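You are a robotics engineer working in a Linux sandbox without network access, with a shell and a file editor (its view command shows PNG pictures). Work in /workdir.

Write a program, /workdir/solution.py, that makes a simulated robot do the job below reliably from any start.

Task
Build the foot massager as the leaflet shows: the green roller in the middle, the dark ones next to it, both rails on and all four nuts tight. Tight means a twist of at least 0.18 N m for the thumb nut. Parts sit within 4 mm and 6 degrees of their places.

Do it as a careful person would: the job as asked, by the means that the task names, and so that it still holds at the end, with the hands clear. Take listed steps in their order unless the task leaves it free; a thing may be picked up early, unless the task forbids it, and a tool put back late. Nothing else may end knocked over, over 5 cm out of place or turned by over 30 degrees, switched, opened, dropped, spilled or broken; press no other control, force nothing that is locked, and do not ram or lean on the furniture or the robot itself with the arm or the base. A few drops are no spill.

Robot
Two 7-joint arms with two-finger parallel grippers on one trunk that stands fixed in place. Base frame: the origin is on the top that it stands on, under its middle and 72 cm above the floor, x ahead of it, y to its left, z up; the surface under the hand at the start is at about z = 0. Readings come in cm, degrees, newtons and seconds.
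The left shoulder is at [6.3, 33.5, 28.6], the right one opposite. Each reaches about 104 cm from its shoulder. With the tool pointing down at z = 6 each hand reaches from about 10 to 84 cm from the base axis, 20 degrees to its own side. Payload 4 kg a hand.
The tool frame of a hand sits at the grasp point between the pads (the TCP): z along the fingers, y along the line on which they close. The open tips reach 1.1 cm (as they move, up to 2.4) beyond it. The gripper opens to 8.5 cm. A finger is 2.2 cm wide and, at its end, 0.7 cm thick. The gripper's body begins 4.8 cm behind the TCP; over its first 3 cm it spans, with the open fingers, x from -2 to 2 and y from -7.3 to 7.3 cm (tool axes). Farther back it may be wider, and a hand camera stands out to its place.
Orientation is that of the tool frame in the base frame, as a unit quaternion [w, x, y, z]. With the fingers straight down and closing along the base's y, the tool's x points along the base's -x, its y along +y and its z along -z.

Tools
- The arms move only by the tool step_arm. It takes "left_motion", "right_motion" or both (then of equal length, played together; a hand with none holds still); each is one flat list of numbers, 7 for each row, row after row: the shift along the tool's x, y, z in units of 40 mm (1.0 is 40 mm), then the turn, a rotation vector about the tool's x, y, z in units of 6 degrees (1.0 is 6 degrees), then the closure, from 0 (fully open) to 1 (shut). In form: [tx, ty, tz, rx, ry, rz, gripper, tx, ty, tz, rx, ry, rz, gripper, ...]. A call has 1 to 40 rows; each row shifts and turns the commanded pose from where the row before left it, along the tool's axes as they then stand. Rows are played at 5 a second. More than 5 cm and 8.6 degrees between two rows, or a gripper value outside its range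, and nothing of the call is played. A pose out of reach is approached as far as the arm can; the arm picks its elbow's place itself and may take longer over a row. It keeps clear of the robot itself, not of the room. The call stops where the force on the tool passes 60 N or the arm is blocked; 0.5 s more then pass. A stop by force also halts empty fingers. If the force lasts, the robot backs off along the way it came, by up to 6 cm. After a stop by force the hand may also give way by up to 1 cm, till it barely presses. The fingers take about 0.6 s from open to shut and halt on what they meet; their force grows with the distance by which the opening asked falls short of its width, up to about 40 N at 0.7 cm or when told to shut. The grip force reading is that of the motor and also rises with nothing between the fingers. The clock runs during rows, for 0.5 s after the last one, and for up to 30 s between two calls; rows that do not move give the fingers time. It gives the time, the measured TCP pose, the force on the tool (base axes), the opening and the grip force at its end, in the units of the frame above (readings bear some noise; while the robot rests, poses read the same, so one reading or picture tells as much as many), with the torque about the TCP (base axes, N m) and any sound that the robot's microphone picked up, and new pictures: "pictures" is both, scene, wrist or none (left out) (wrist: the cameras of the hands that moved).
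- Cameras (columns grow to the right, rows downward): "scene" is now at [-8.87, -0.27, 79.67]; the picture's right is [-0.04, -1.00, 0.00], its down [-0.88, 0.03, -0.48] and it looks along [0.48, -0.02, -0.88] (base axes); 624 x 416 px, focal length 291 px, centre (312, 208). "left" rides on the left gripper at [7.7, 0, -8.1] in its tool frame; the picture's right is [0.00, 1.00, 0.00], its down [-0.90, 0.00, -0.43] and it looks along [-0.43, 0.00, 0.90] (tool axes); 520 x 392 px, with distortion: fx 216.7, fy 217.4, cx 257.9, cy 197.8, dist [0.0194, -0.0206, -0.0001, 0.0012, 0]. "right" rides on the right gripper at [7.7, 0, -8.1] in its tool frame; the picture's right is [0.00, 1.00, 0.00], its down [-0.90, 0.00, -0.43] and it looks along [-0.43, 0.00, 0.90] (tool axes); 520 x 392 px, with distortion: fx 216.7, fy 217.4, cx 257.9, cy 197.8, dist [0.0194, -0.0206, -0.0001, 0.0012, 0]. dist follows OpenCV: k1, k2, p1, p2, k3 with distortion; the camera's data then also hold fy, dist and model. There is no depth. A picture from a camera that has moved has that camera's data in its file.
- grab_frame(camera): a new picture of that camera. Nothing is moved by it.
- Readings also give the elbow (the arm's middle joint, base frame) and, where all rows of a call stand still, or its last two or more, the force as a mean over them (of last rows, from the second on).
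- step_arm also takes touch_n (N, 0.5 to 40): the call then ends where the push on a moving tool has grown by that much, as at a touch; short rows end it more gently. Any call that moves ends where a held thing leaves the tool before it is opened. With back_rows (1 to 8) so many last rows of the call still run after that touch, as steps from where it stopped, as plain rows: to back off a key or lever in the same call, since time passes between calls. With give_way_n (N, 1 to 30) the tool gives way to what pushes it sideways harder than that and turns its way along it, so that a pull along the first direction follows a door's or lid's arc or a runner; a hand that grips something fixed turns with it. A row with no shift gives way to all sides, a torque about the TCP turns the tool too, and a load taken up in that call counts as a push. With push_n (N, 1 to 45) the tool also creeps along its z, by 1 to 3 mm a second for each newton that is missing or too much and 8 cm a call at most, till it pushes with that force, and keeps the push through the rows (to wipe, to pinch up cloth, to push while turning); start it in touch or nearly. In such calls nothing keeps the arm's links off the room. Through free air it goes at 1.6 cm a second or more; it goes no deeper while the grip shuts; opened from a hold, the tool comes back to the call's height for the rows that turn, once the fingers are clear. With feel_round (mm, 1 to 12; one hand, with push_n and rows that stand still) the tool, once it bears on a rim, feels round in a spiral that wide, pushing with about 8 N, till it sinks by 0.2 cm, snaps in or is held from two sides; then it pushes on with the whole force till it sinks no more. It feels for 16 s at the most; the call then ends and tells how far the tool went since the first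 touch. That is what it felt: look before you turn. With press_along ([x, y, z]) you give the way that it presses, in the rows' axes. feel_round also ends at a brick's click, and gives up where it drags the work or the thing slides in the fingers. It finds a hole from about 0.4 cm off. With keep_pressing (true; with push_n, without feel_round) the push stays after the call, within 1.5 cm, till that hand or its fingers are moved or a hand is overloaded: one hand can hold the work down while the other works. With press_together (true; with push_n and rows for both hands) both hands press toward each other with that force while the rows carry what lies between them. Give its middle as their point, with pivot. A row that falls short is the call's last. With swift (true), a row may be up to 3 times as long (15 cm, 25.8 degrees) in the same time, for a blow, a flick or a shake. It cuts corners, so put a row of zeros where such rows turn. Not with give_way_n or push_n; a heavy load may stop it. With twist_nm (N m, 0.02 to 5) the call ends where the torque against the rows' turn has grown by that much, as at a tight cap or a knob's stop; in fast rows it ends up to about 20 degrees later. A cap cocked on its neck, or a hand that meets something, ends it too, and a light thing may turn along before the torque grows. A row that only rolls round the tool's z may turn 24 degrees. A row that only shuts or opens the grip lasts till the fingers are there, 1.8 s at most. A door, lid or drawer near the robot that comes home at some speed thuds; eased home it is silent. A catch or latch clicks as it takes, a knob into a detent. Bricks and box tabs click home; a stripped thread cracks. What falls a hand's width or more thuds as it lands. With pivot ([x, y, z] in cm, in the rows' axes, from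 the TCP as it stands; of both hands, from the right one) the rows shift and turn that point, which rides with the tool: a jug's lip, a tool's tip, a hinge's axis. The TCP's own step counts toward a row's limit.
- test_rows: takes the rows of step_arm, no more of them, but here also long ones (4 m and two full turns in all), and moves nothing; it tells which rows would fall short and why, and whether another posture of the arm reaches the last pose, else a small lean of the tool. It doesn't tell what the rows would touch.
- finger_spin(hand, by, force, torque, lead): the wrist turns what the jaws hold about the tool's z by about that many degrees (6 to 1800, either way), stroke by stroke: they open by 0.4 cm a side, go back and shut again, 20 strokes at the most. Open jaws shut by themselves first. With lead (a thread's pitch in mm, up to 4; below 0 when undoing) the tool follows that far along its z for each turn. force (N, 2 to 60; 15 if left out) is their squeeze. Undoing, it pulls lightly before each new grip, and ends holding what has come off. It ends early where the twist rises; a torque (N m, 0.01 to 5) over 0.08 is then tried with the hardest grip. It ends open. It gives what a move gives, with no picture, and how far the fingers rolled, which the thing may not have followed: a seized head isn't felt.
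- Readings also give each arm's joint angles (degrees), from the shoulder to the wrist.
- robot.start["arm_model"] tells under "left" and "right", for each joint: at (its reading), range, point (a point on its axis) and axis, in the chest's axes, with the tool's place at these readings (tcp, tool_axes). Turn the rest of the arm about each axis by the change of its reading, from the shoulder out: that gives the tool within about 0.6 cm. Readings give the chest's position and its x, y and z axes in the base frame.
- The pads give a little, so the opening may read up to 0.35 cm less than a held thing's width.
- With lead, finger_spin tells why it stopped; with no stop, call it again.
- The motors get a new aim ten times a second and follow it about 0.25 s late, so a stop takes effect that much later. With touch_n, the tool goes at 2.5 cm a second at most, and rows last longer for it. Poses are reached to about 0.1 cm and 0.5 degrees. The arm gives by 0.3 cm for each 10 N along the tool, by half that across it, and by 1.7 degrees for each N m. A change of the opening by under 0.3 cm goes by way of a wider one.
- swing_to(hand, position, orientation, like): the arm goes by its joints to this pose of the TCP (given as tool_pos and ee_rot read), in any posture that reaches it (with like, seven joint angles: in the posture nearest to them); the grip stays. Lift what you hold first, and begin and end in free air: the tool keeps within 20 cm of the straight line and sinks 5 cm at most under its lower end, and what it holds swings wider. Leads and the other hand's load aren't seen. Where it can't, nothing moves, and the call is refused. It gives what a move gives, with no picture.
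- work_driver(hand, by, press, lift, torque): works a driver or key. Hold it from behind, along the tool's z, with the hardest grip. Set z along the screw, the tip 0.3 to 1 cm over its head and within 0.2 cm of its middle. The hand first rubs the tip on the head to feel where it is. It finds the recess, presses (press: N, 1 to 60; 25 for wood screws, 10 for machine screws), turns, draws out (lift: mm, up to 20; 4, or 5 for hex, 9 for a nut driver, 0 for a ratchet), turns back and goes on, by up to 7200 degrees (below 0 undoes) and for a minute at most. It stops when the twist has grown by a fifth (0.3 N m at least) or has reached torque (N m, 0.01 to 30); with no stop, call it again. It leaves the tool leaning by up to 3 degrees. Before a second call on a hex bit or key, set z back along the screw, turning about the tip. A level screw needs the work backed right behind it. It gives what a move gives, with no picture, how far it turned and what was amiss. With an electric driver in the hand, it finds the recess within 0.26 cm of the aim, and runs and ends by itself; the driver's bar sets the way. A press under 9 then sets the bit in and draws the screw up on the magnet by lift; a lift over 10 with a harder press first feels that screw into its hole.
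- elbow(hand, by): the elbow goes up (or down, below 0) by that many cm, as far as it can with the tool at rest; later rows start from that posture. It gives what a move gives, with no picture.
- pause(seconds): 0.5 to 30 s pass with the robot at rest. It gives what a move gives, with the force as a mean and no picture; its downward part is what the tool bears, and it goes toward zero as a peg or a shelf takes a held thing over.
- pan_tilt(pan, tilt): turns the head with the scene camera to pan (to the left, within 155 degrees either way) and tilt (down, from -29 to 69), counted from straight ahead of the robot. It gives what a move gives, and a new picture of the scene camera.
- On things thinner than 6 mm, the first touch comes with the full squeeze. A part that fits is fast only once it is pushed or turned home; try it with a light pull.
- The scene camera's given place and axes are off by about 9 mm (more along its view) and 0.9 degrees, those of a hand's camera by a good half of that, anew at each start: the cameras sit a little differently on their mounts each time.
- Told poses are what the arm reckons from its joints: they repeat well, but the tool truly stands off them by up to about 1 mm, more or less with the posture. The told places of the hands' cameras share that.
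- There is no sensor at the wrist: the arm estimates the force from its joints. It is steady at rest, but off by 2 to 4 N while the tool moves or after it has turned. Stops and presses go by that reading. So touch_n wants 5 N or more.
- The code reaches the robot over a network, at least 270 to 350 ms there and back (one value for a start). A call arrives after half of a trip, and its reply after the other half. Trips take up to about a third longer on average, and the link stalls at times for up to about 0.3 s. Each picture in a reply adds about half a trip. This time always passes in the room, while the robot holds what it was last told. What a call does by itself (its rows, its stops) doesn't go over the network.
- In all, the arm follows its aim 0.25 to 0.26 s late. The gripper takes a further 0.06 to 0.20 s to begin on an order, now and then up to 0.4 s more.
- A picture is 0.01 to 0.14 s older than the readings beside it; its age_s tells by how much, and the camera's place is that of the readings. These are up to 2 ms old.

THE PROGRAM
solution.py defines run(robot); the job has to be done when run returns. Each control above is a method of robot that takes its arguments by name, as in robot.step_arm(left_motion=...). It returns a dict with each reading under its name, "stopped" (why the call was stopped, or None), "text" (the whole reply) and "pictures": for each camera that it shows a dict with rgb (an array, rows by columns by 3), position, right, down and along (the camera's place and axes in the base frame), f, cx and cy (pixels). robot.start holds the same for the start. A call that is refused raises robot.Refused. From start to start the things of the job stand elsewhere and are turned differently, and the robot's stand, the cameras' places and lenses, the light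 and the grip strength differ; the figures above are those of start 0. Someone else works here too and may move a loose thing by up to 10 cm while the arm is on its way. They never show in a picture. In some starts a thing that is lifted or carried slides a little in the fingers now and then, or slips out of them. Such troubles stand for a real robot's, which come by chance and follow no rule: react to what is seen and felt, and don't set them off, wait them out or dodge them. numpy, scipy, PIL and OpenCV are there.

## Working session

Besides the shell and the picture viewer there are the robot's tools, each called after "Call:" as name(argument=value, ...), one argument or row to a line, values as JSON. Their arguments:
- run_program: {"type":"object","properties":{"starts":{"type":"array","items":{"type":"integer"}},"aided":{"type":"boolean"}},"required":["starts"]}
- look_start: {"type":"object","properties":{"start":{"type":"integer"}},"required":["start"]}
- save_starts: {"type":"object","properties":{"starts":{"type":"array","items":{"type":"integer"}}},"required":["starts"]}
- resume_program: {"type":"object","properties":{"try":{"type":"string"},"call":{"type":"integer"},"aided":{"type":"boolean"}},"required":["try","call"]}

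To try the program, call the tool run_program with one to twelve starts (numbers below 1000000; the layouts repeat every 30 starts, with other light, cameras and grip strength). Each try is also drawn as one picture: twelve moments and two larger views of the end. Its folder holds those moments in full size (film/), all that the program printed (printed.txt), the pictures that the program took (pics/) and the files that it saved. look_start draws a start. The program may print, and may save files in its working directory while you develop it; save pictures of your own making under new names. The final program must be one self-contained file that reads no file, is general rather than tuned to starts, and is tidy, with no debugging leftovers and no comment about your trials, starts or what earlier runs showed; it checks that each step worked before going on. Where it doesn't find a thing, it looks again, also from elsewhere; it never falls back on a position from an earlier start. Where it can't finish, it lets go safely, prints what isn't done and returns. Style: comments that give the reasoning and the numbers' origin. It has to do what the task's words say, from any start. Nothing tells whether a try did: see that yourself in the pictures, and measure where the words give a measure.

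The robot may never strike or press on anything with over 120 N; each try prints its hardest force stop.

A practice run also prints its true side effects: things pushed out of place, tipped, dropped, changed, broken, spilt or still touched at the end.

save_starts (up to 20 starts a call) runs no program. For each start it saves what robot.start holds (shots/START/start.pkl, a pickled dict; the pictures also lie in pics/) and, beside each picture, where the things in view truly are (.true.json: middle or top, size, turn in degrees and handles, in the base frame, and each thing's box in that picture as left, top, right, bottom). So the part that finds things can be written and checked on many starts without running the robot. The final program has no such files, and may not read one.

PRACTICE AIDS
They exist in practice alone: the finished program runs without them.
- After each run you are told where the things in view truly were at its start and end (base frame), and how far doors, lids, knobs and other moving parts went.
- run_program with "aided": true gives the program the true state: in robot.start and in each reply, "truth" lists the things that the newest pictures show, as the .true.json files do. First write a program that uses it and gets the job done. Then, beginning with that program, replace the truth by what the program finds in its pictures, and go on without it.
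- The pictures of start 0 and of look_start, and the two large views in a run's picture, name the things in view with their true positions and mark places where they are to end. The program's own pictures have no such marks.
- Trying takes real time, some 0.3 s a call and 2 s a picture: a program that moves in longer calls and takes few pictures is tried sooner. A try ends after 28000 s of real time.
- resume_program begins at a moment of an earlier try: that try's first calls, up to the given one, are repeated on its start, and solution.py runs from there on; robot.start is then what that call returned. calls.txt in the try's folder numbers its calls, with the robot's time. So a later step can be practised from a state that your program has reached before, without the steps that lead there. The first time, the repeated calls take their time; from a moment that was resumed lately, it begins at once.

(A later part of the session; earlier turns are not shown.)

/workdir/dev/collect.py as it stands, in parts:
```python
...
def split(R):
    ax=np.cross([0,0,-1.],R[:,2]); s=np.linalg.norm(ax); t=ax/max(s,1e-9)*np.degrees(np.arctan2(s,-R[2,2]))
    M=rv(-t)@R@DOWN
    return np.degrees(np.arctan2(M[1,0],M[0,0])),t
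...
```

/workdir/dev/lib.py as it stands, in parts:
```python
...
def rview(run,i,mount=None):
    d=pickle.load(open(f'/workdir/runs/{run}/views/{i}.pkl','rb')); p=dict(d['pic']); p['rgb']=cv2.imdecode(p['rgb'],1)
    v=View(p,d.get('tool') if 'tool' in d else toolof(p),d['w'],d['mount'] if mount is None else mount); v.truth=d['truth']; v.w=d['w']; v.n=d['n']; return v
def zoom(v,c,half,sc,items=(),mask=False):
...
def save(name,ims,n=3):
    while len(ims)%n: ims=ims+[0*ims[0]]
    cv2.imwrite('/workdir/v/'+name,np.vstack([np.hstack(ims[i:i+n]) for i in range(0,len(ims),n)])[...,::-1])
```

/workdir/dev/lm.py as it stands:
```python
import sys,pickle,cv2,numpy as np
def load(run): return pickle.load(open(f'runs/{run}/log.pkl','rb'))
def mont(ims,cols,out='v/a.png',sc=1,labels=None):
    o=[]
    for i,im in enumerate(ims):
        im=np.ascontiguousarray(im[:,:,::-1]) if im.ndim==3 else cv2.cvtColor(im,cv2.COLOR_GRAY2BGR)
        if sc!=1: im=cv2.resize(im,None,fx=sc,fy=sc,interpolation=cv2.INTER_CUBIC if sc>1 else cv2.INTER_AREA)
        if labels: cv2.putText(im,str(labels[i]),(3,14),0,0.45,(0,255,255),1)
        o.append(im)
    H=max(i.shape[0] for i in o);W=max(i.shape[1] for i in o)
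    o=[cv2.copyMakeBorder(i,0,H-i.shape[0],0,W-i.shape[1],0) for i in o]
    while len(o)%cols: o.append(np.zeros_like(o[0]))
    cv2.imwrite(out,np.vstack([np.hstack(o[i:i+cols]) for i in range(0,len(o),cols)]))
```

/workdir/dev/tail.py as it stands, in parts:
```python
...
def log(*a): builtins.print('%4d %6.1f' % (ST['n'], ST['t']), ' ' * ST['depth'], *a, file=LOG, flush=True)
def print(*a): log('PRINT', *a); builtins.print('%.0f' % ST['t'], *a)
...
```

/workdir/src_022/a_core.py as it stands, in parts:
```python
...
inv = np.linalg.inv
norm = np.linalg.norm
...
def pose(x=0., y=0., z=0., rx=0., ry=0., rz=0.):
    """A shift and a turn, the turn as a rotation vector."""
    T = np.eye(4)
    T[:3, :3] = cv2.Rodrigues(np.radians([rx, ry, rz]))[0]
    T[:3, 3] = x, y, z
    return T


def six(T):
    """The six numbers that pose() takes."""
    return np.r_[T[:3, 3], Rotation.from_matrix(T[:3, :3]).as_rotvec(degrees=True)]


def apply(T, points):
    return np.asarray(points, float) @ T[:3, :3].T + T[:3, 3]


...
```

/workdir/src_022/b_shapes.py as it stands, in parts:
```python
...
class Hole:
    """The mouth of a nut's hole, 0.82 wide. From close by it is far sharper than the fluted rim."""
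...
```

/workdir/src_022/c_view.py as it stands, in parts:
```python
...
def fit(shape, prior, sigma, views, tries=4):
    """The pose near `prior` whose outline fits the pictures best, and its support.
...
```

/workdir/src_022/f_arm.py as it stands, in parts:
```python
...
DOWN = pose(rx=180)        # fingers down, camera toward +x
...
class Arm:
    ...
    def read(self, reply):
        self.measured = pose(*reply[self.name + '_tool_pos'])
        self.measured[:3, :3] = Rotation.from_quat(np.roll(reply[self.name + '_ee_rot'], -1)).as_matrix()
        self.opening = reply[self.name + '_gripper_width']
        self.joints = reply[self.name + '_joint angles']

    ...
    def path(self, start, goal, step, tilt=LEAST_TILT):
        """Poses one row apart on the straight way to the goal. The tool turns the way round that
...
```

```bash
cd /workdir && cat > /tmp/a.py <<'E'
exec(open('/workdir/dev/lib.py').read())
import os,re
cv2.setNumThreads(1)
rows=[]; ims=[]
for run in sorted(glob.glob('/workdir/runs/022_start*')):
    run=os.path.basename(run); L=open(f'/workdir/runs/{run}/log.txt').read().split('\n'); grip=None
    for i,l in enumerate(L):
        m=re.search(r'plan \[ nut.*grip\[([^\]]*)\]',l)
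        if m: grip=np.array(m.group(1).split(),float)
        if '> gauge_nut' in l:
            l2=next(x for x in L[i:] if 'see_load' in x); vid=int(re.search(r'v(\d+)\]',l2).group(1))
            h=float(next(x for x in L[i:] if 'height_over' in x).split()[-1])
            v=rview(run,vid); G=pose(*grip)@DOWN; prior=v.tool@inv(G)
            t=min((t for t in v.truth if 'nut' in t['name']),key=lambda t:norm(t['centre']-prior[:3,3]))
            r=[fit(Hole(),prior,s,[v],2) for s in ([.2,.08,.03,.3,2,0],[.4,.08,.4,.3,15,0])]
            o=[six(inv(prior)@T) for T,_ in r]
            print(run[9:],vid,'true d',apply(inv(prior),t['centre']).round(1),'t',t['tilt'],'| narrow %.2f x%.2f p%.1f | wide %.2f x%.2f z%.2f p%.1f | gauge %.2f'%(r[0][1],o[0][0],o[0][4],r[1][1],o[1][0],o[1][2],o[1][4],h))
            if r[1][1]>r[0][1]+.05 or len(ims)<2: ims.append(zoom(v,apply(prior,[0,0,.9]),40,5,[(Hole(),r[0][0]),(Hole(),r[1][0],(255,0,255))]))
save('a.png',ims[:8],4)
E
python /tmp/a.py
```

```text
100 51 true d [ 0.  -0.   0.1] t 0 | narrow 0.86 x0.04 p-0.4 | wide 0.86 x-0.02 z-0.09 p-0.7 | gauge -0.03
100 56 true d [-0.1 -0.1 -0.1] t 1 | narrow 0.80 x-0.05 p-1.3 | wide 0.85 x-0.17 z-0.19 p-2.9 | gauge -0.00
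100 61 true d [ 0.1 -0.   0.1] t 1 | narrow 0.83 x-0.14 p-1.3 | wide 0.85 x-0.22 z-0.08 p-2.5 | gauge -0.02
100 66 true d [ 0. -0. -0.] t 1 | narrow 0.83 x-0.02 p-1.1 | wide 0.85 x-0.13 z-0.07 p-2.1 | gauge 0.01
104 51 true d [-0.1  0.   0. ] t 1 | narrow 0.81 x-0.08 p-1.2 | wide 0.85 x-0.14 z-0.11 p-3.2 | gauge -0.07
104 56 true d [ 0.1 -0.   0. ] t 1 | narrow 0.72 x0.02 p-1.5 | wide 0.82 x-0.15 z-0.23 p-4.8 | gauge -0.30
104 66 true d [-0.1 -0.  -0.1] t 0 | narrow 0.81 x0.02 p-1.2 | wide 0.86 x-0.07 z-0.16 p-3.4 | gauge 0.14
104 71 true d [-0.2 -0.1 -0.1] t 1 | narrow 0.80 x-0.11 p-1.3 | wide 0.84 x-0.18 z-0.13 p-3.4 | gauge 0.05
104 76 true d [-0.2  0.   0. ] t 0 | narrow 0.75 x-0.14 p-2.2 | wide 0.82 x-0.21 z-0.08 p-5.2 | gauge -0.03
108 62 true d [0.3 0.  0.2] t 11 | narrow 0.68 x-0.06 p-1.6 | wide 0.86 x0.02 z-0.07 p-9.5 | gauge -0.25
108 68 true d [-0.  -0.1 -0.1] t 0 | narrow 0.81 x0.05 p-1.2 | wide 0.86 x-0.06 z-0.18 p-3.0 | gauge 0.01
108 73 true d [-0.1 -0.  -0. ] t 1 | narrow 0.85 x-0.06 p-0.6 | wide 0.86 x-0.12 z-0.08 p-0.9 | gauge 0.03
108 78 true d [-0.1 -0.   0.1] t 0 | narrow 0.80 x-0.08 p-1.7 | wide 0.84 x-0.20 z-0.12 p-3.6 | gauge -0.14
110 52 true d [ 0.  -0.   0.1] t 0 | narrow 0.86 x-0.09 p-0.3 | wide 0.86 x-0.08 z0.01 p-0.8 | gauge 0.00
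110 57 true d [-0.1 -0.   0.2] t 1 | narrow 0.84 x-0.23 p-1.1 | wide 0.85 x-0.23 z-0.03 p-2.9 | gauge -0.03
110 62 true d [ 0.   0.  -0.1] t 0 | narrow 0.85 x0.03 p-0.2 | wide 0.86 x-0.07 z-0.13 p0.1 | gauge 0.04
110 67 true d [-0.  -0.1 -0.1] t 0 | narrow 0.82 x0.07 p-1.2 | wide 0.85 x-0.09 z-0.10 p-2.4 | gauge 0.02
111 58 true d [-0.   0.  -0.1] t 1 | narrow 0.86 x0.01 p-0.3 | wide 0.86 x-0.01 z-0.03 p-0.7 | gauge -0.00
111 63 true d [-0.1 -0.  -0.1] t 1 | narrow 0.80 x-0.05 p-0.9 | wide 0.83 x-0.14 z-0.14 p-2.7 | gauge 0.01
111 68 true d [-0. -0. -0.] t 0 | narrow 0.78 x-0.05 p-1.5 | wide 0.83 x-0.14 z-0.12 p-4.4 | gauge -0.06
111 74 true d [ 0. -0. -0.] t 1 | narrow 0.85 x-0.01 p-0.5 | wide 0.86 x-0.09 z-0.04 p-0.7 | gauge 0.07
113 57 true d [-0.1 -0.  -0.3] t 0 | narrow 0.69 x0.02 p-1.1 | wide 0.82 x-0.09 z-0.29 p-5.4 | gauge 0.08
113 63 true d [ 0.1 -0.   0.1] t 0 | narrow 0.85 x-0.07 p-0.6 | wide 0.86 x-0.11 z-0.07 p-1.3 | gauge -0.02
113 68 true d [ 0. -0.  0.] t 0 | narrow 0.86 x-0.13 p-0.0 | wide 0.86 x-0.07 z0.07 p-0.3 | gauge 0.04
113 74 true d [ 0.1 -0.1  0. ] t 2 | narrow 0.79 x-0.04 p-1.2 | wide 0.84 x-0.13 z-0.18 p-3.5 | gauge -0.20
115 57 true d [-0. -0. -0.] t 0 | narrow 0.85 x-0.00 p-0.6 | wide 0.86 x-0.06 z-0.09 p-1.7 | gauge -0.02
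115 68 true d [-0.   0.  -0.1] t 0 | narrow 0.81 x0.08 p-1.5 | wide 0.85 x-0.09 z-0.11 p-3.5 | gauge 0.06
115 73 true d [-0.1  0.1  0.1] t 0 | narrow 0.86 x-0.20 p0.2 | wide 0.86 x-0.11 z0.08 p0.4 | gauge -0.03
115 78 true d [0.1 0.  0.1] t 0 | narrow 0.85 x0.06 p0.7 | wide 0.86 x0.05 z0.03 p2.4 | gauge 0.01
116 58 true d [-0.1  0.  -0. ] t 1 | narrow 0.79 x-0.09 p-1.0 | wide 0.83 x-0.18 z-0.16 p-3.5 | gauge 0.10
116 63 true d [ 0.  -0.   0.2] t 0 | narrow 0.86 x-0.14 p0.7 | wide 0.86 x-0.08 z0.07 p1.7 | gauge -0.05
116 68 true d [0.  0.  0.1] t 0 | narrow 0.84 x-0.03 p0.8 | wide 0.86 x-0.00 z0.09 p3.0 | gauge -0.04
116 73 true d [-0.  0.  0.] t 0 | narrow 0.83 x-0.03 p-0.8 | wide 0.85 x-0.09 z-0.12 p-2.6 | gauge 0.09
92 59 true d [ 0.  -0.   0.1] t 1 | narrow 0.77 x-0.16 p-1.7 | wide 0.82 x-0.23 z-0.08 p-4.1 | gauge -0.18
92 65 true d [-0.1  0.  -0.1] t 1 | narrow 0.74 x0.03 p-1.6 | wide 0.83 x-0.12 z-0.23 p-4.5 | gauge -0.12
92 71 true d [-0.1  0.   0.1] t 1 | narrow 0.86 x-0.25 p0.3 | wide 0.86 x-0.15 z0.10 p0.8 | gauge -0.01
92 76 true d [-0.2  0.  -0. ] t 0 | narrow 0.71 x-0.12 p-2.2 | wide 0.81 x-0.22 z-0.10 p-5.9 | gauge -0.09
95 56 true d [-0.2 -0.  -0.1] t 1 | narrow 0.76 x-0.01 p-1.3 | wide 0.83 x-0.14 z-0.24 p-4.2 | gauge -0.09
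95 62 true d [ 0.  0. -0.] t 0 | narrow 0.86 x-0.04 p-0.7 | wide 0.86 x-0.04 z-0.01 p-1.7 | gauge 0.03
95 67 true d [-0.1 -0.   0. ] t 0 | narrow 0.76 x0.01 p-1.9 | wide 0.84 x-0.17 z-0.16 p-4.7 | gauge -0.12
95 73 true d [-0.  -0.  -0.1] t 0 | narrow 0.85 x-0.01 p-0.7 | wide 0.86 x-0.05 z-0.05 p-1.6 | gauge 0.08
98 52 true d [-0.   0.1 -0. ] t 0 | narrow 0.86 x0.01 p0.4 | wide 0.86 x-0.03 z-0.02 p1.3 | gauge -0.05
98 57 true d [ 0.  -0.   0.1] t 0 | narrow 0.85 x-0.06 p0.7 | wide 0.86 x0.02 z0.12 p1.7 | gauge -0.11
98 62 true d [ 0.1  0.1 -0.1] t 0 | narrow 0.82 x0.10 p-1.0 | wide 0.86 x-0.00 z-0.19 p-3.3 | gauge 0.06
98 67 true d [0. 0. 0.] t 0 | narrow 0.81 x-0.06 p-1.5 | wide 0.85 x-0.21 z-0.12 p-3.2 | gauge 0.08
99 52 true d [-0.1  0.   0.1] t 0 | narrow 0.86 x-0.01 p0.1 | wide 0.86 x-0.04 z-0.03 p0.7 | gauge -0.03
99 57 true d [-0.1  0.1 -0. ] t 0 | narrow 0.86 x0.08 p-0.1 | wide 0.86 x-0.02 z-0.11 p0.4 | gauge 0.00
99 62 true d [-0.   0.1  0.1] t 0 | narrow 0.85 x-0.07 p-0.9 | wide 0.86 x-0.14 z-0.05 p-1.7 | gauge -0.02
99 67 true d [0. 0. 0.] t 0 | narrow 0.80 x0.07 p-1.2 | wide 0.84 x-0.12 z-0.12 p-2.8 | gauge -0.04
```

View /workdir/v/a.png

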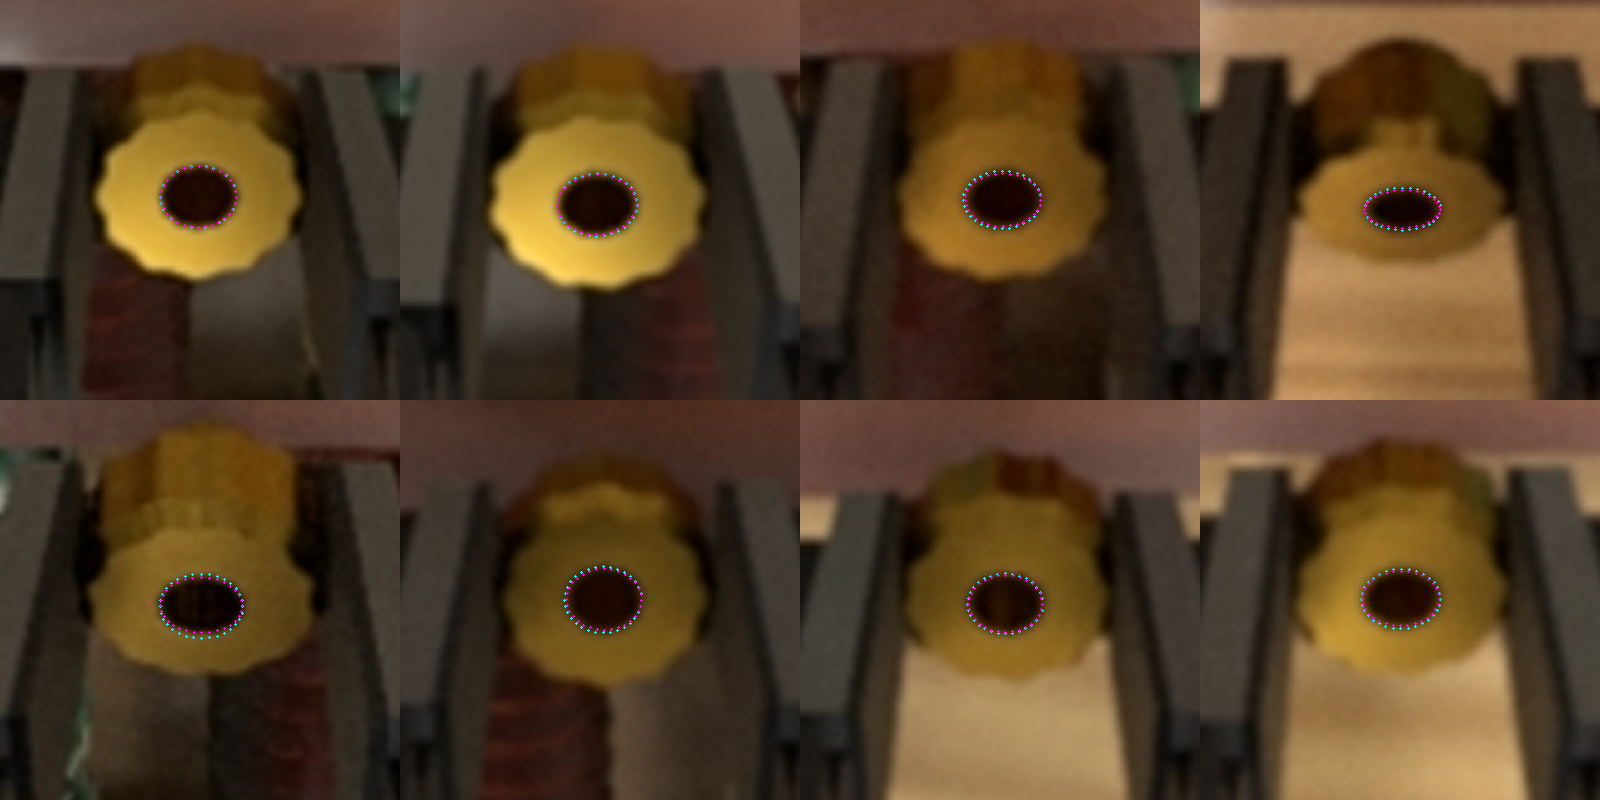

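```bash
cd /workdir && wc -l src/*.py && cat src/a_core.py src/b_shapes.py
```

```text
   68 src/a_core.py
  142 src/b_shapes.py
  189 src/c_view.py
  193 src/d_search.py
   87 src/e_room.py
  125 src/f_arm.py
  803 src/g_job.py
 1607 total
import collections
import copy
import itertools

import cv2
import numpy as np
from scipy import ndimage, signal
from scipy.spatial.transform import Rotation

# ---------------------------------------------------------------- poses
# Lengths are in cm and angles in degrees. A pose is a 4 x 4 matrix.

inv = np.linalg.inv
norm = np.linalg.norm
UP = np.array([0., 0., 1.])


def pose(x=0., y=0., z=0., rx=0., ry=0., rz=0.):
    """A shift and a turn, the turn as a rotation vector."""
    T = np.eye(4)
    T[:3, :3] = cv2.Rodrigues(np.radians([rx, ry, rz]))[0]
    T[:3, 3] = x, y, z
    return T


def six(T):
    """The six numbers that pose() takes."""
    return np.r_[T[:3, 3], Rotation.from_matrix(T[:3, :3]).as_rotvec(degrees=True)]


def apply(T, points):
    return np.asarray(points, float) @ T[:3, :3].T + T[:3, 3]


def wrap(angle):
    return (angle + 180) % 360 - 180


def heading(v):
    return np.degrees(np.arctan2(v[1], v[0]))


def unit(v):
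    return v / (norm(v, axis=-1, keepdims=True) + 1e-12)


def corners(box):
    """The corners of a box, which is given as (x0, x1, y0, y1, z0, z1)."""
    return np.array(list(itertools.product(box[:2], box[2:4], box[4:])), float)


# ---------------------------------------------------------------- the hand

OPEN = 8.5


def tip(width):
    """How far the finger tips reach beyond the TCP: they swing on links 5.75 long."""
    return np.sqrt(5.75 ** 2 - (3.7 - (OPEN - width) / 2) ** 2) - 3.3


def finger_boxes(width):
    """Pad, its thicker back and the links of the finger on the tool's +y side."""
    h, t = width / 2, tip(width)
    return [(-1.1, 1.1, h, h + .75, t - 3.9, t),
            (-.8, .8, h, h + 1.35, t - 4.3, t - .7),
            (-2, 2, h, h + 3.3, t - 7, t - 4.2)]


# ---------------------------------------------------------------- the things
# All sizes were measured on the kit. Each thing has its own axes: x along its length, z up.
# outline(eye) gives points on the edges that a camera at `eye` sees, and their directions.

PITCH = 5.6                # between the frame's slots
WALL_TOP = 4.8
STUD_X, STUD_Y, STUD_TOP = 8.4, 7.4, 6.9
AXLE_Z = 4.0               # a seated roller's axis
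RAIL_Z = 5.25              # a seated rail's middle
NUT_Z = 6.6                # a tight nut's middle


def line(a, b, step=.5):
    a, b = np.array(a, float), np.array(b, float)
    n = max(1, round(norm(b - a) / step))
    return a + np.outer((np.arange(n) + .5) / n, b - a), np.tile(unit(b - a), (n, 1))


def circle(centre, radius, count):
    a = np.arange(count) * 2 * np.pi / count
    c, s = np.cos(a), np.sin(a)
    return centre + radius * np.c_[c, s, 0 * a], np.c_[-s, c, 0 * a]


def rectangle(x0, x1, y0, y1, z, step=.5, trim=.2):
    """The four sides, without the corners, which are rounded."""
    return ([line([x0 + trim, y, z], [x1 - trim, y, z], step) for y in (y0, y1)]
            + [line([x, y0 + trim, z], [x, y1 - trim, z], step / 2) for x in (x0, x1)])


def joined(pieces):
    return np.vstack([p for p, _ in pieces]), np.vstack([d for _, d in pieces])


def stud_outline(x, y, eye, z0):
    across = unit(np.cross(UP, eye - [x, y, 0])) * .3
    return [line([x, y, z0 + .1] + s * across, [x, y, STUD_TOP - .25] + s * across, .2) for s in (-1, 1)]


class Frame:
    """The frame, with the rails that are on it (by the side, +1 or -1, of their wall)."""

    def __init__(self, rails=(), nuts=()):
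        self.rails, self.nuts = rails, nuts

    def outline(self, eye):
        # The slots' chamfered mouths, 1.14 wide, cut each wall's top into six pieces.
        cuts = [-13.4] + [k * PITCH + s * .57 for k in range(-2, 3) for s in (-1, 1)] + [13.4]
        pieces = []
        for side in (-1, 1):
            if side in self.rails:
                P, D = Rail().outline(eye - [0, side * STUD_Y, RAIL_Z], holes=False)
                pieces.append((P + [0, side * STUD_Y, RAIL_Z], D))
            else:
                for x0, x1 in zip(cuts[::2], cuts[1::2]):
                    pieces += rectangle(x0, x1, side * STUD_Y - .9, side * STUD_Y + .9, WALL_TOP, .7)
            for end in (-1, 1):
                if (end, side) not in self.nuts:
                    foot = WALL_TOP + .9 * (side in self.rails)
                    pieces += stud_outline(end * STUD_X, side * STUD_Y, eye, foot)
        return joined(pieces)


class Rail:
    """27 x 2 x 0.9, with a hole 0.72 wide for each stud. Its two faces look alike."""

    def outline(self, eye, holes=True):
        near, top = np.copysign([1, .45], eye[1:])
        aside, over = abs(eye[1:]) - [1, .45]           # how far the eye stands off a side and a face
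        pieces = [line([-13.2, near, top], [13.2, near, top])]
        if over > .1 * aside:
            pieces = rectangle(-13.5, 13.5, -1, 1, top, .5, .3)
        if aside > .2 * over:
            pieces.append(line([-13.2, near, -top], [13.2, near, -top]))
        for end in (-1, 1):
            if over < .5 * aside:
                pieces.append(line([end * 13.5, .8 * near, -.35], [end * 13.5, .8 * near, .35], .15))
            elif holes:
                pieces.append(circle([end * STUD_X, 0, top], .36, 28))
        return joined(pieces)


class Hole:
    """The mouth of a nut's hole, 0.82 wide. From close by it is far sharper than the fluted rim."""

    def outline(self, eye):
        return circle([0, 0, .9 * np.sign(eye[2])], .41, 32)


class Turned:
    """A body of revolution. Its profile is a list of (place along the axis, radius)."""

    def __init__(self, profile, axes, rings=()):
        self.profile, self.axes, self.rings = np.array(profile, float), np.array(axes, float), rings

    def outline(self, eye):
        eye = self.axes @ eye                           # from here on the axis is z
        z, r = self.profile.T
        rise, flare = np.diff(z), np.diff(r)
        pieces = []
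        for k in range(len(z) - 1):
            # The two lines along which the view grazes this cone.
            graze = (r[k] + flare[k] / max(rise[k], 1e-6) * (eye[2] - z[k])) / norm(eye[:2])
            if rise[k] > 0 and abs(graze) < 1:
                for a in np.radians(heading(eye)) + np.array([-1, 1]) * np.arccos(graze):
                    pieces.append(line(*([r[i] * np.cos(a), r[i] * np.sin(a), z[i]] for i in (k, k + 1)), .25))
            # A ridge is part of the outline where one of its two faces is turned away.
            if k and flare[k - 1] * rise[k] > flare[k] * rise[k - 1]:
                P, D = circle([0, 0, z[k]], r[k], int(8 + 16 * r[k]))
                outward, upward = P[:, :2] @ eye[:2] / r[k] - r[k], eye[2] - z[k]
                below, above = (rise[i] * outward > flare[i] * upward for i in (k - 1, k))
                pieces.append((P[below != above], D[below != above]))
        pieces += [circle([0, 0, height], radius, 16) for height, radius in self.rings]
        P, D = joined(pieces)
        ray = P[:, None] + np.arange(.1, 4, .1)[:, None] * unit(eye - P)[:, None]
        inside = ((norm(ray[..., :2], axis=2) < np.interp(ray[..., 2], z, r) - .02)
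                  & (ray[..., 2] > z[0]) & (ray[..., 2] < z[-1]))
        seen = ~inside.any(1)
        return P[seen] @ self.axes, D[seen] @ self.axes


PIECES = {'jade': 5, 'ribbed': 16, 'toothed': 8}       # beads, ribs or wheels on a roller


def roller(count, piece):
    """A roller whose 12.8 long body repeats one piece, on a steel axle 0.6 thick and 16.2 long."""
    body = [(-6.4 + (k + u) * 12.8 / count, r) for k in range(count) for u, r in piece] + [(6.4, piece[0][1])]
    axle = [(6.4, .3), (8.1, .3), (8.1, 0)]
    return Turned([(-x, r) for x, r in axle[::-1]] + body + axle, np.eye(3)[[1, 2, 0]])


SHAPES = {
    'jade': roller(PIECES['jade'], [(0, 1.15), (.15, 1.55), (.37, 1.76), (.63, 1.76), (.85, 1.55)]),
    'ribbed': roller(PIECES['ribbed'], [(0, 1.72), (.5, 1.45)]),
    'toothed': roller(PIECES['toothed'], [(0, 1.15), (.3, 1.8), (.7, 1.8)]),
    'rail': Rail(),
    # The nut's grip is fluted and 2.6 across, but its outline shows at the flutes' depth.
    'nut': Turned([(-.9, 0), (-.9, .75), (-.25, .75), (-.1, 1.14), (.75, 1.14), (.9, 1.07), (.9, 0)], np.eye(3),
                  rings=[(.9, 1.07), (.9, .38), (-.9, .38)]),
}
```

```bash
cd /workdir && sed -n 1,420p src/g_job.py
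```

```text
# ---------------------------------------------------------------- the job

ROLLERS = {0: 'jade', -1: 'ribbed', 1: 'ribbed', -2: 'toothed', 2: 'toothed'}    # by slot, as on the leaflet
STUDS = list(itertools.product((-1, 1), (-1, 1)))                                # (end, side)
WIDTHS = {'jade': 3.4, 'ribbed': 3.4, 'toothed': 3.4, 'rail': 2., 'nut': 2.55}
TABLE = 57                 # from the middle of the work to the table's side edges
TORQUE = .3                # N m: well over the 0.18 asked for, and half of what the fingers can turn


class Mishap(Exception):
    """An attempt failed in a way that another attempt may mend."""


# A way to grip a part: the tool's pose in the base's axes and in the part's, the part's width between
# the pads, and the opening to come with. A plan adds the arm, and how much room the fingers will have.
Grasp = collections.namedtuple('Grasp', 'cost tool grip width opening')
Plan = collections.namedtuple('Plan', Grasp._fields + ('arm', 'gap'))


def grasps(kind, part):
    """Ways to grip a part, the best first. Each option is a table of values and their costs.
    `depth` is how far the tips reach past the part's middle, `spare` how much wider they come open."""
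    if kind == 'nut':
        # One that has fallen over is gripped at a slant, so as to stand it up by slanting the other way.
        upright = slant(part) < 12
        pitches = range(-30, 31, 6) if upright else range(-144, 145, 6)
        options = [{spin: 0 for spin in range(0, 360, 15)}, {0: 0}, {0: 0} if upright else {0: 0, -.5: .3, .5: .3},
                   {a: .08 * abs(a) + bool(a) for a in pitches}, {.3: 0, 0: .7}, {1.5: 0, .8: .6}]
    elif kind == 'rail':
        # 2.8 from the middle, the inner finger will pass between two rollers.
        options = [{0: 0, 180: 0}, {0: 0, -5: 1.5, 5: 1.5}, {2.8: 0, -2.8: 1.5, 0: 2, 5: 2.5},
                   {a: .1 * abs(a) for a in range(-12, 13, 4)}, {.3: 0, .1: .7, -.1: 2}, {1.6: 0, .9: .5}]
    else:
        options = [{0: 0, 180: 0}, {a: 0 for a in range(-32, 33, 8)}, {x: .25 * abs(x) for x in range(-2, 5)},
                   {a: .1 * abs(a) for a in range(-15, 16, 5)}, {.9: 0, .5: .8}, {1.4: 0, .8: .5}]
    sides = [(0, WIDTHS[kind], options)]
    if kind == 'rail' and slant(part) > 30:
        # Across its thickness. Rolled by more than 24 degrees, its diagonal, it turns on edge in the fingers.
        options = [{0: 0, 180: 0}, {a: abs(a) / 30 for a in range(-50, 51, 10)}, {x: abs(x) / 4 for x in (-5, -2, 0, 2, 5)},
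                   {0: 0, -10: 1, 10: 1}, {.1: 0, -.3: .5}, {2.7: 0, 1.9: .5}]
        sides += [(-90, .9, options), (90, .9, options)]
    ways = []
    for side, width, options in sides:
        for choice in itertools.product(*(option.items() for option in options)):
            (spin, roll, offset, pitch, depth, spare), costs = zip(*choice)
            grip = pose(rx=side) @ pose(x=offset, ry=pitch) @ DOWN @ pose(z=depth - tip(width))
            tool = part @ pose(rz=spin) @ pose(rx=roll) @ grip
            lean = 180 - slant(tool)
            if lean < 65:
                ways.append(Grasp(sum(costs) + .04 * lean, tool, grip, width, width + spare))
    return sorted(ways, key=lambda way: way.cost)


class Job:
    def __init__(self, robot):
        self.robot = robot
        self.arms = [Arm(name, robot.start) for name in ('left', 'right')]
        self.frame = self.leaflet = None
        self.trays = {}
        self.middle = np.array([37., 0.])          # of the work; until it is seen, straight ahead
        self.loose = {kind: [] for kind in WIDTHS}
        self.doubts = []                                   # (kind, pose) of parts that a close look didn't find
        self.attempt, self.failures = None, []             # the plan in hand, and those that failed at this step
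        self.slots, self.rails, self.nuts = [], [], []     # what is on the frame so far
        self.shoved_from = 1                               # the wall that the rollers stand clear of
        self.flat, self.tight = [], []                     # the rails and nuts that passed their checks

    # ------------------------------------------------------------ moving

    def play(self, rows, look=False, **options):
        """Plays each arm's rows, together. Returns why they stopped (or None) and the pictures."""
        count = max(map(len, rows.values()))
        rows = {arm: own + [arm.still()] * (count - len(own)) for arm, own in rows.items()}
        for first in range(0, count, 40):
            motions = {arm.name + '_motion': [float(v) for row in own[first:first + 40] for v in row]
                       for arm, own in rows.items()}
            pictures = 'wrist' if look and first + 40 >= count else 'none'
            try:
                reply = self.robot.step_arm(**motions, **options, pictures=pictures)
            except self.robot.Refused as refusal:
                for arm in rows:
                    arm.read(self.robot.pause(seconds=.5))
                    arm.settle(True)
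                raise Mishap(f'a move was refused: {refusal}')
            short = any('out of reach' in key for key in reply)
            stopped = reply['stopped'] or ('out of reach' if short else None)
            if stopped:
                break
        views = []
        for arm in rows:
            arm.read(reply)
            arm.settle(stopped or 'push_n' in options)
            if arm.name in reply.get('pictures', {}):
                views.append(View(reply['pictures'][arm.name], arm.measured, arm.opening, arm.mount))
            if arm.load and arm.opening < .5:
                lost, arm.load = arm.load, None
                raise Mishap(f'the {lost} slipped out of the fingers')
        return stopped, views

    def move(self, arm, *goals, look=False, step=4.5):
        stopped, views = self.play({arm: arm.rows(goals, min(step, 3) if arm.load else step)}, look)
        if stopped:
            raise Mishap(f'the {arm.name} arm stopped: {stopped}')
        return views[0] if look else None

    def feel(self, arm, goal, step=.5, force=6):
        """Goes to the goal unless something is in the way. Returns how far short it ended."""
        stopped, _ = self.play({arm: arm.rows([goal], step)[:-1]}, touch_n=force)
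        return norm(arm.measured[:3, 3] - goal[:3, 3]) if stopped else 0.

    def set_fingers(self, arm, width):
        arm.width = width
        if width:
            arm.load = None
        self.play({arm: [arm.still()]})

    def look(self, arm):
        return self.play({arm: [arm.still()]}, True)[1][0]

    def travel(self, arm, goal, look=False):
        """Up, across as low as is clear, and down to the goal."""
        self.make_room(arm, goal[1, 3])
        points, blocks = arm.points(), self.obstacles()
        floor = STUD_TOP + .3                           # what is carried low has not far to fall
        ends = [raised(T, max(0, floor - apply(T, points)[:, 2].min())) for T in (arm.T, goal)]
        best = None
        for lift, back in ((.8, 0), (2.5, 0), (2.5, 6), (6, 0), (6, 6), (6, 12), (12, 0), (12, 12), (20, 6)):
            way = [raised(T, lift if T[2, 3] < 20 else 0) for T in ends]
            if back:                                    # draw back from the leaflet before turning
                way[1:1] = [pose(x=-back * (T[0, 3] > self.middle[0] - 6)) @ T for T in way]
            poses = [T for a, b in zip(way, way[1:]) for T in arm.path(a, b, 3)]
            gap = min(clearance(apply(T, points), blocks) for T in poses)
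            if best is None or gap > best[0]:
                best = gap, way
            if gap > .9:
                break
        return self.move(arm, *best[1], goal, look=look)

    def rest_pose(self, arm, busy_y=None):
        y = arm.side * self.middle[1] + 30
        if busy_y is not None:
            y = max(y, arm.side * busy_y + 28)
        return hand_at(min(self.middle[0], 34 if y > 45 else 99), arm.side * y, 30)

    def make_room(self, arm, y):
        """Takes the other hand out of the way of work at y."""
        other = self.arms[arm is self.arms[0]]
        rest = self.rest_pose(other, y)
        if other.T[2, 3] < 25 or other.side * (other.T[1, 3] - rest[1, 3]) < -3:
            self.move(other, raised(other.T, max(0, 18 - other.T[2, 3])), rest)

    def look_from(self, poses):
        """Takes both hands to these poses, high over the table, and returns their pictures."""
        rows = {arm: arm.rows([raised(arm.T, max(0, 20 - arm.T[2, 3])), T]) for arm, T in zip(self.arms, poses)}
        stopped, views = self.play(rows, True)
        if stopped:                                     # one arm that falls short stops the other too
            for arm, T in zip(self.arms, poses):
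                self.straighten(arm)
                self.play({arm: arm.rows([T])})
            views = [self.look(arm) for arm in self.arms]
        return views

    def straighten(self, arm):
        """Brings the arm back to its plain posture, from which all the work is in reach.
        It first goes to where its upper arm stands upright and can roll without swinging the hand."""
        bearing = 20 * arm.side
        upright, T = (hand_at(*apply(pose(rz=bearing), [reach, 0, 0])[:2] + arm.shoulder[:2], 28, bearing)
                      for reach in (30, 38))
        self.play({arm: arm.rows([raised(arm.T, max(0, 20 - arm.T[2, 3])), upright], tilt=0)})
        orientation = np.roll(Rotation.from_matrix(T[:3, :3]).as_quat(), 1)
        try:
            arm.read(self.robot.swing_to(hand=arm.name, position=T[:3, 3].tolist(), orientation=orientation.tolist(),
                                         like=[-20., 10., 0., 103., 0., 67., 0.]))
            arm.settle(True)
        except self.robot.Refused as refusal:
            print(f'The {arm.name} arm keeps its posture: {refusal}')

    def untwist(self):
        for arm in self.arms:
            if arm.is_twisted():
                self.straighten(arm)

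    # ------------------------------------------------------------ what is where

    def slot_pose(self, slot):
        return self.frame @ pose(slot * PITCH, 0, AXLE_Z, rz=90)

    def rail_pose(self, side):
        return self.frame @ pose(0, side * STUD_Y, RAIL_Z)

    def nut_pose(self, stud):
        return self.frame @ pose(stud[0] * STUD_X, stud[1] * STUD_Y, NUT_Z)

    def mounted(self):
        return ([(ROLLERS[slot], self.slot_pose(slot)) for slot in self.slots]
                + [('rail', self.rail_pose(side)) for side in self.rails]
                + [('nut', self.nut_pose(stud)) for stud in self.nuts])

    def missing(self, kind):
        total = {'jade': 1, 'nut': 4}.get(kind, 2)
        return total - sum(other == kind for other, _ in self.mounted())

    def obstacles(self, but=None):
        parts = self.mounted() + [(kind, T) for kind, known in self.loose.items() for T in known if T is not but]
        blocks = STANDS + frame_blocks(self.frame) + [b for part in parts for b in part_blocks(*part)]
        blocks += [b for side, T in self.trays.items() for b in tray_blocks(T, side)]
        return blocks + (leaflet_blocks(self.leaflet) if self.leaflet is not None else [])

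    def floors(self):
        return ([block(pose(), (-99, 99, -99, 99, -9, 0))]
                + [block(T, (-14.5, 14.5, -13, 13, -9, .5)) for T in self.trays.values()])

    def fit_frame(self, views, prior, sigma):
        for view in views:
            for slot in self.slots:
                view.hide(apply(prior @ inv(self.frame) @ self.slot_pose(slot), part_points('jade')[:-8]), 1)
        return fit(Frame(self.rails, self.nuts), prior, sigma, views)

    def search_frame(self, views):
        """Finds the frame anywhere in these pictures."""
        shape, rated = Frame(self.rails, self.nuts), []
        # Its two ends are alike; keep the way round that the slots and sides are numbered by.
        known = [] if self.frame is None else [self.frame]
        about = heading(known[0][:, 0]) if known else -90
        for T in known + [raised(T, -WALL_TOP) for _, T in candidates('frame', views, 6, shape=shape, about=about)]:
            # Each picture is fitted by itself, as the cameras may not agree yet.
            fits = [fit(shape, T, [.6, .6, .5, 1, 1, 2], [view], 2) for view in views]
            seen = [view.share_in_sight(shape, place) for view, (place, _) in zip(views, fits)]
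            rated.append((np.dot(seen, [share for _, share in fits]), sum(seen), T))
        matched, seen, T = max(rated, key=lambda rating: rating[0] + .05 * (rating[2] is self.frame))
        if seen < .5 or matched < .62 * seen:
            return False
        T, _ = fit(shape, T, [.6, .6, .3, .3, .3, 2], views)
        self.frame = raised(levelled(T), -T[2, 3])
        return True

    def outlooks(self):
        """Pairs of poses that show the whole table between them, the most telling first."""
        x, y = self.middle
        for ahead, aside, facing, lean in ((0, 30, 0, 0), (0, 16, 0, 0), (-8, 24, 0, 20), (-3, 45, -50, 0),
                                           (-10, 48, 0, 15), (-6, 30, 90, 0)):
            yield [pose(x + ahead, y + arm.side * aside, 30, ry=lean) @ hand_at(0, 0, 0, arm.side * facing)
                   for arm in self.arms]

    def get_bearings(self):
        """Finds the frame, the trays and the leaflet, and calibrates both cameras on the frame."""
        for poses in self.outlooks():
            try:
                views = self.look_from(poses)
                if self.search_frame(views):
                    self.middle[1] = self.frame[1, 3]
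                    self.untwist()
                    for arm, far in zip(self.arms, views):
                        self.calibrate_camera(arm, far)
                    break
            except Mishap as mishap:
                print(f'Looking again: {mishap}.')
        else:
            raise Mishap('the frame is not to be seen')
        views = self.look_from(next(self.outlooks()))
        for score, T in candidates('tray', views, 2):
            if score > .3:
                self.trays[np.sign(T[1, 3] - self.frame[1, 3])] = T @ pose(z=-.5)
        if self.trays:
            self.middle = np.mean([T[:2, 3] for T in self.trays.values()], 0) * [1, 0] + [3, self.middle[1]]
        score, T = candidates('leaflet', views, 1)[0]
        self.leaflet = T @ pose(x=-1) if score > .7 else None
        self.search_parts(views, WIDTHS)

    def calibrate_camera(self, arm, far):
        """Three close pictures with the wrist turned, and a far one, tell the camera's true place."""
        x, y = self.frame[:2, 3]
        bearing, views = heading(arm.wrist(hand_at(x, y, 0))), [far]
        for roll, z, aside in ((110, 17, 5), (20, 12, -3), (-70, 16, -4)):
            T = hand_at(x, y + aside * arm.side, z, bearing - roll * arm.side) @ pose(x=-3)
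            self.make_room(arm, T[1, 3])
            views.append(self.move(arm, T, look=True))
        T, share = calibrate(views, self.frame)
        if share < .65:
            arm.mount[:] = 0
            raise Mishap(f'the {arm.name} camera could not be calibrated')
        self.frame = levelled(T)

    def is_on_frame(self, T):
        return (abs(apply(inv(self.frame), T[:3, 3])[:2]) < [16, 11]).all()

    def doubt(self, kind, T):
        return sum(name == kind and norm(T[:2, 3] - other[:2, 3]) < 2 for name, other in self.doubts)

    def all_found(self, kind):
        return sum(not self.doubt(kind, T) for T in self.loose[kind]) >= self.missing(kind)

    def sightings(self, kind, views, rise):
        """Where parts of that kind may be, as (support, pose). With a `rise`, those on top of the frame."""
        hidden = [] if rise else [apply(T, part_points(name)) for name, T in self.mounted()]
        if self.leaflet is not None:                    # its drawings show the very parts that are looked for
            hidden.append(apply(self.leaflet @ pose(ry=27), lattice((0, 0, -21, 21, 0, 30), 2)))
        views = [view.without(hidden) for view in views]
        for score, T in candidates(kind, views, 6 if kind == 'nut' else 4, rise):
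            if score > .45 and (self.is_on_frame(T) if rise else abs(T[1, 3] - self.middle[1]) < TABLE):
                T, share = fit_anyhow(kind, raised(T, -.7 * (kind == 'nut')), views, self.obstacles() + self.floors())
                if share > .52 and colour_share(kind, T, views) > .5:
                    yield share, T

    def search_parts(self, views, kinds, rises=(0,)):
        """Adds the loose parts that these pictures show and that are not known yet."""
        for kind in (kind for kind in kinds if not self.all_found(kind)):
            alike = (kind, 'ribbed') if kind == 'rail' else (kind,)        # both are red
            found = [sighting for rise in rises for sighting in self.sightings(kind, views, rise)]
            for _, T in sorted(found, key=lambda sighting: -sighting[0]):
                # A part counts only by what the parts known so far do not account for.
                known = [(kind, T) for T in self.loose[kind]] + [part for part in self.mounted() if part[0] in alike]
                rest = [view.without([apply(place, part_points(name)) for name, place in known]) for view in views]
                apart = all(norm(T[:3, 3] - place[:3, 3]) > 1.8 for _, place in known)
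                if apart and colour_share(kind, T, rest) > .5 and not self.all_found(kind):
                    self.loose[kind].append(T)

    def survey(self, kind):
        """Looks the table over afresh, from more and more places, until all parts of that kind are found."""
        self.loose = {name: [] for name in WIDTHS}
        for number, poses in enumerate(self.outlooks()):
            views = self.look_from(poses)
            if number == 0:
                self.search_frame(views)
            self.search_parts(views, [kind], (0, 4) if number in (1, 5) else (0,))     # these show the frame best
            self.search_parts(views, [name for name in WIDTHS if name != kind])
            if self.all_found(kind):
                break
        if not self.loose[kind]:
            raise Mishap(f'no loose {kind} is to be seen')

    def see_frame(self, arm, view):
        """Fits the frame in a close picture; moves that follow are then free of the arm's own error."""
        T, share = self.fit_frame([view], raised(self.frame, -self.frame[2, 3]), [.25, .25, .06, .15, .15, .6])
        if share > .55:
            self.frame = levelled(T)
            return True
        other = self.arms[arm is self.arms[0]]
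        views = [self.move(arm, raised(arm.T, 26 - arm.T[2, 3]), look=True), self.look(other)]
        if not self.search_frame(views):
            raise Mishap('the frame is not where it was')
        return False

    # ------------------------------------------------------------ picking up

    def goals(self, kind, place):
        """The poses that a part may have at its place, each with a cost."""
        if kind == 'nut':                               # the stud is seen best from across its rail
            return [(abs(np.cos(np.radians(a))), self.nut_pose(place) @ pose(rz=a)) for a in range(0, 360, 15)]
        T = self.rail_pose(place) if kind == 'rail' else self.slot_pose(place)
        return [(0, T), (0, T @ pose(rz=180))]

    def best_goal(self, arm, kind, grip, places):
        """The easiest (cost, place, part's pose) for this grip, or None if the arm can't get there."""
        best = None
        if slant(grip) < 130:                           # the hand would lie almost on the work
            return None
        if kind in PIECES and abs(grip[0, 3]) > 5:      # the fingers would land on a wall
            return None
        for place in places:
            for cost, T in self.goals(kind, place):
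                tool = T @ grip
                cost += abs(arm.roll(tool)) / 150 + .02 * abs(T[1, 3] - arm.shoulder[1])
                if (best is None or cost < best[0]) and arm.reaches(tool) and arm.reaches(raised(tool, 5)):
                    if self.leaflet is None or clearance(apply(tool, hand_points(OPEN)),
                                                         leaflet_blocks(self.leaflet)) > 1:
                        best = cost, place, T
        return best

    def handicap(self, arm, tool, part):
        """What speaks against this arm for this grip: a twisted wrist, the other side of the table, failures."""
        crossing = max(0, arm.side * (self.middle[1] - part[1, 3]) - 10)
        again = [norm(six(inv(failed.tool) @ tool) / [1, 1, 1, 10, 10, 10]) < 1.2
                 for failed in self.failures if failed.arm is arm]
        return abs(arm.roll(tool)) / 150 + .12 * crossing + len(again) + 3 * sum(again)

    def plan(self, kind, part, places, arms):
        """The best plan for taking this part to one of these places, or None."""
        blocks, floors = self.obstacles(but=part), self.floors()
        best, onward = None, {}
        for grasp in grasps(kind, part):
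            if best and grasp.cost > best.cost:
                break
            extra = {}
            for arm in arms:
                if arm.reaches(grasp.tool) and arm.reaches(grasp.tool @ pose(z=-6.5)):
                    key = arm, grasp.grip.round(2).tobytes()
                    if key not in onward:               # with no goal, it takes laying down and a second grip
                        onward[key] = (self.best_goal(arm, kind, grasp.grip, places) or [8])[0]
                    extra[arm] = self.handicap(arm, grasp.tool, part) + onward[key]
            if extra and not (best and grasp.cost + min(extra.values()) > best.cost):
                arm = min(extra, key=extra.get)
                points = apply(grasp.tool, hand_points(grasp.opening, grasp.width))
                # Half a centimetre covers the errors of sight and arm; the floor's height is known better.
                gap = min(clearance(points, blocks), clearance(points, floors) + .4)
                cost = grasp.cost + extra[arm] + 6 * max(0, .5 - gap) + 40 * max(0, .1 - gap)
                if not best or cost < best.cost:
                    best = Plan(cost, *grasp[1:], arm, gap)
        return best

    def choose(self, kind, places):
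        """The pose of the loose part that is to go next, and the plan for it."""
        if not self.all_found(kind):
            self.survey(kind)
        known = self.loose[kind]
        plans = {index: self.plan(kind, T, places, self.arms) for index, T in enumerate(known)}
        # One that lies on the frame is in the way of the others, so it goes first.
        rank = {index: plan.cost - 50 * self.is_on_frame(known[index]) + 100 * self.doubt(kind, known[index])
                for index, plan in plans.items() if plan}
        if not rank:
            raise Mishap(f'the {kind} is out of reach')
        index = min(rank, key=rank.get)
        self.attempt = plans[index]
        return known[index], plans[index]

    def inspect(self, kind, part, plan, places):
        """Looks at the part from close by, and ends over it. Returns its true pose and the plan for that."""
        arm, views = plan.arm, []
        # Looks from the sides give its height and tilt. A rail's roll needs both sides.
```

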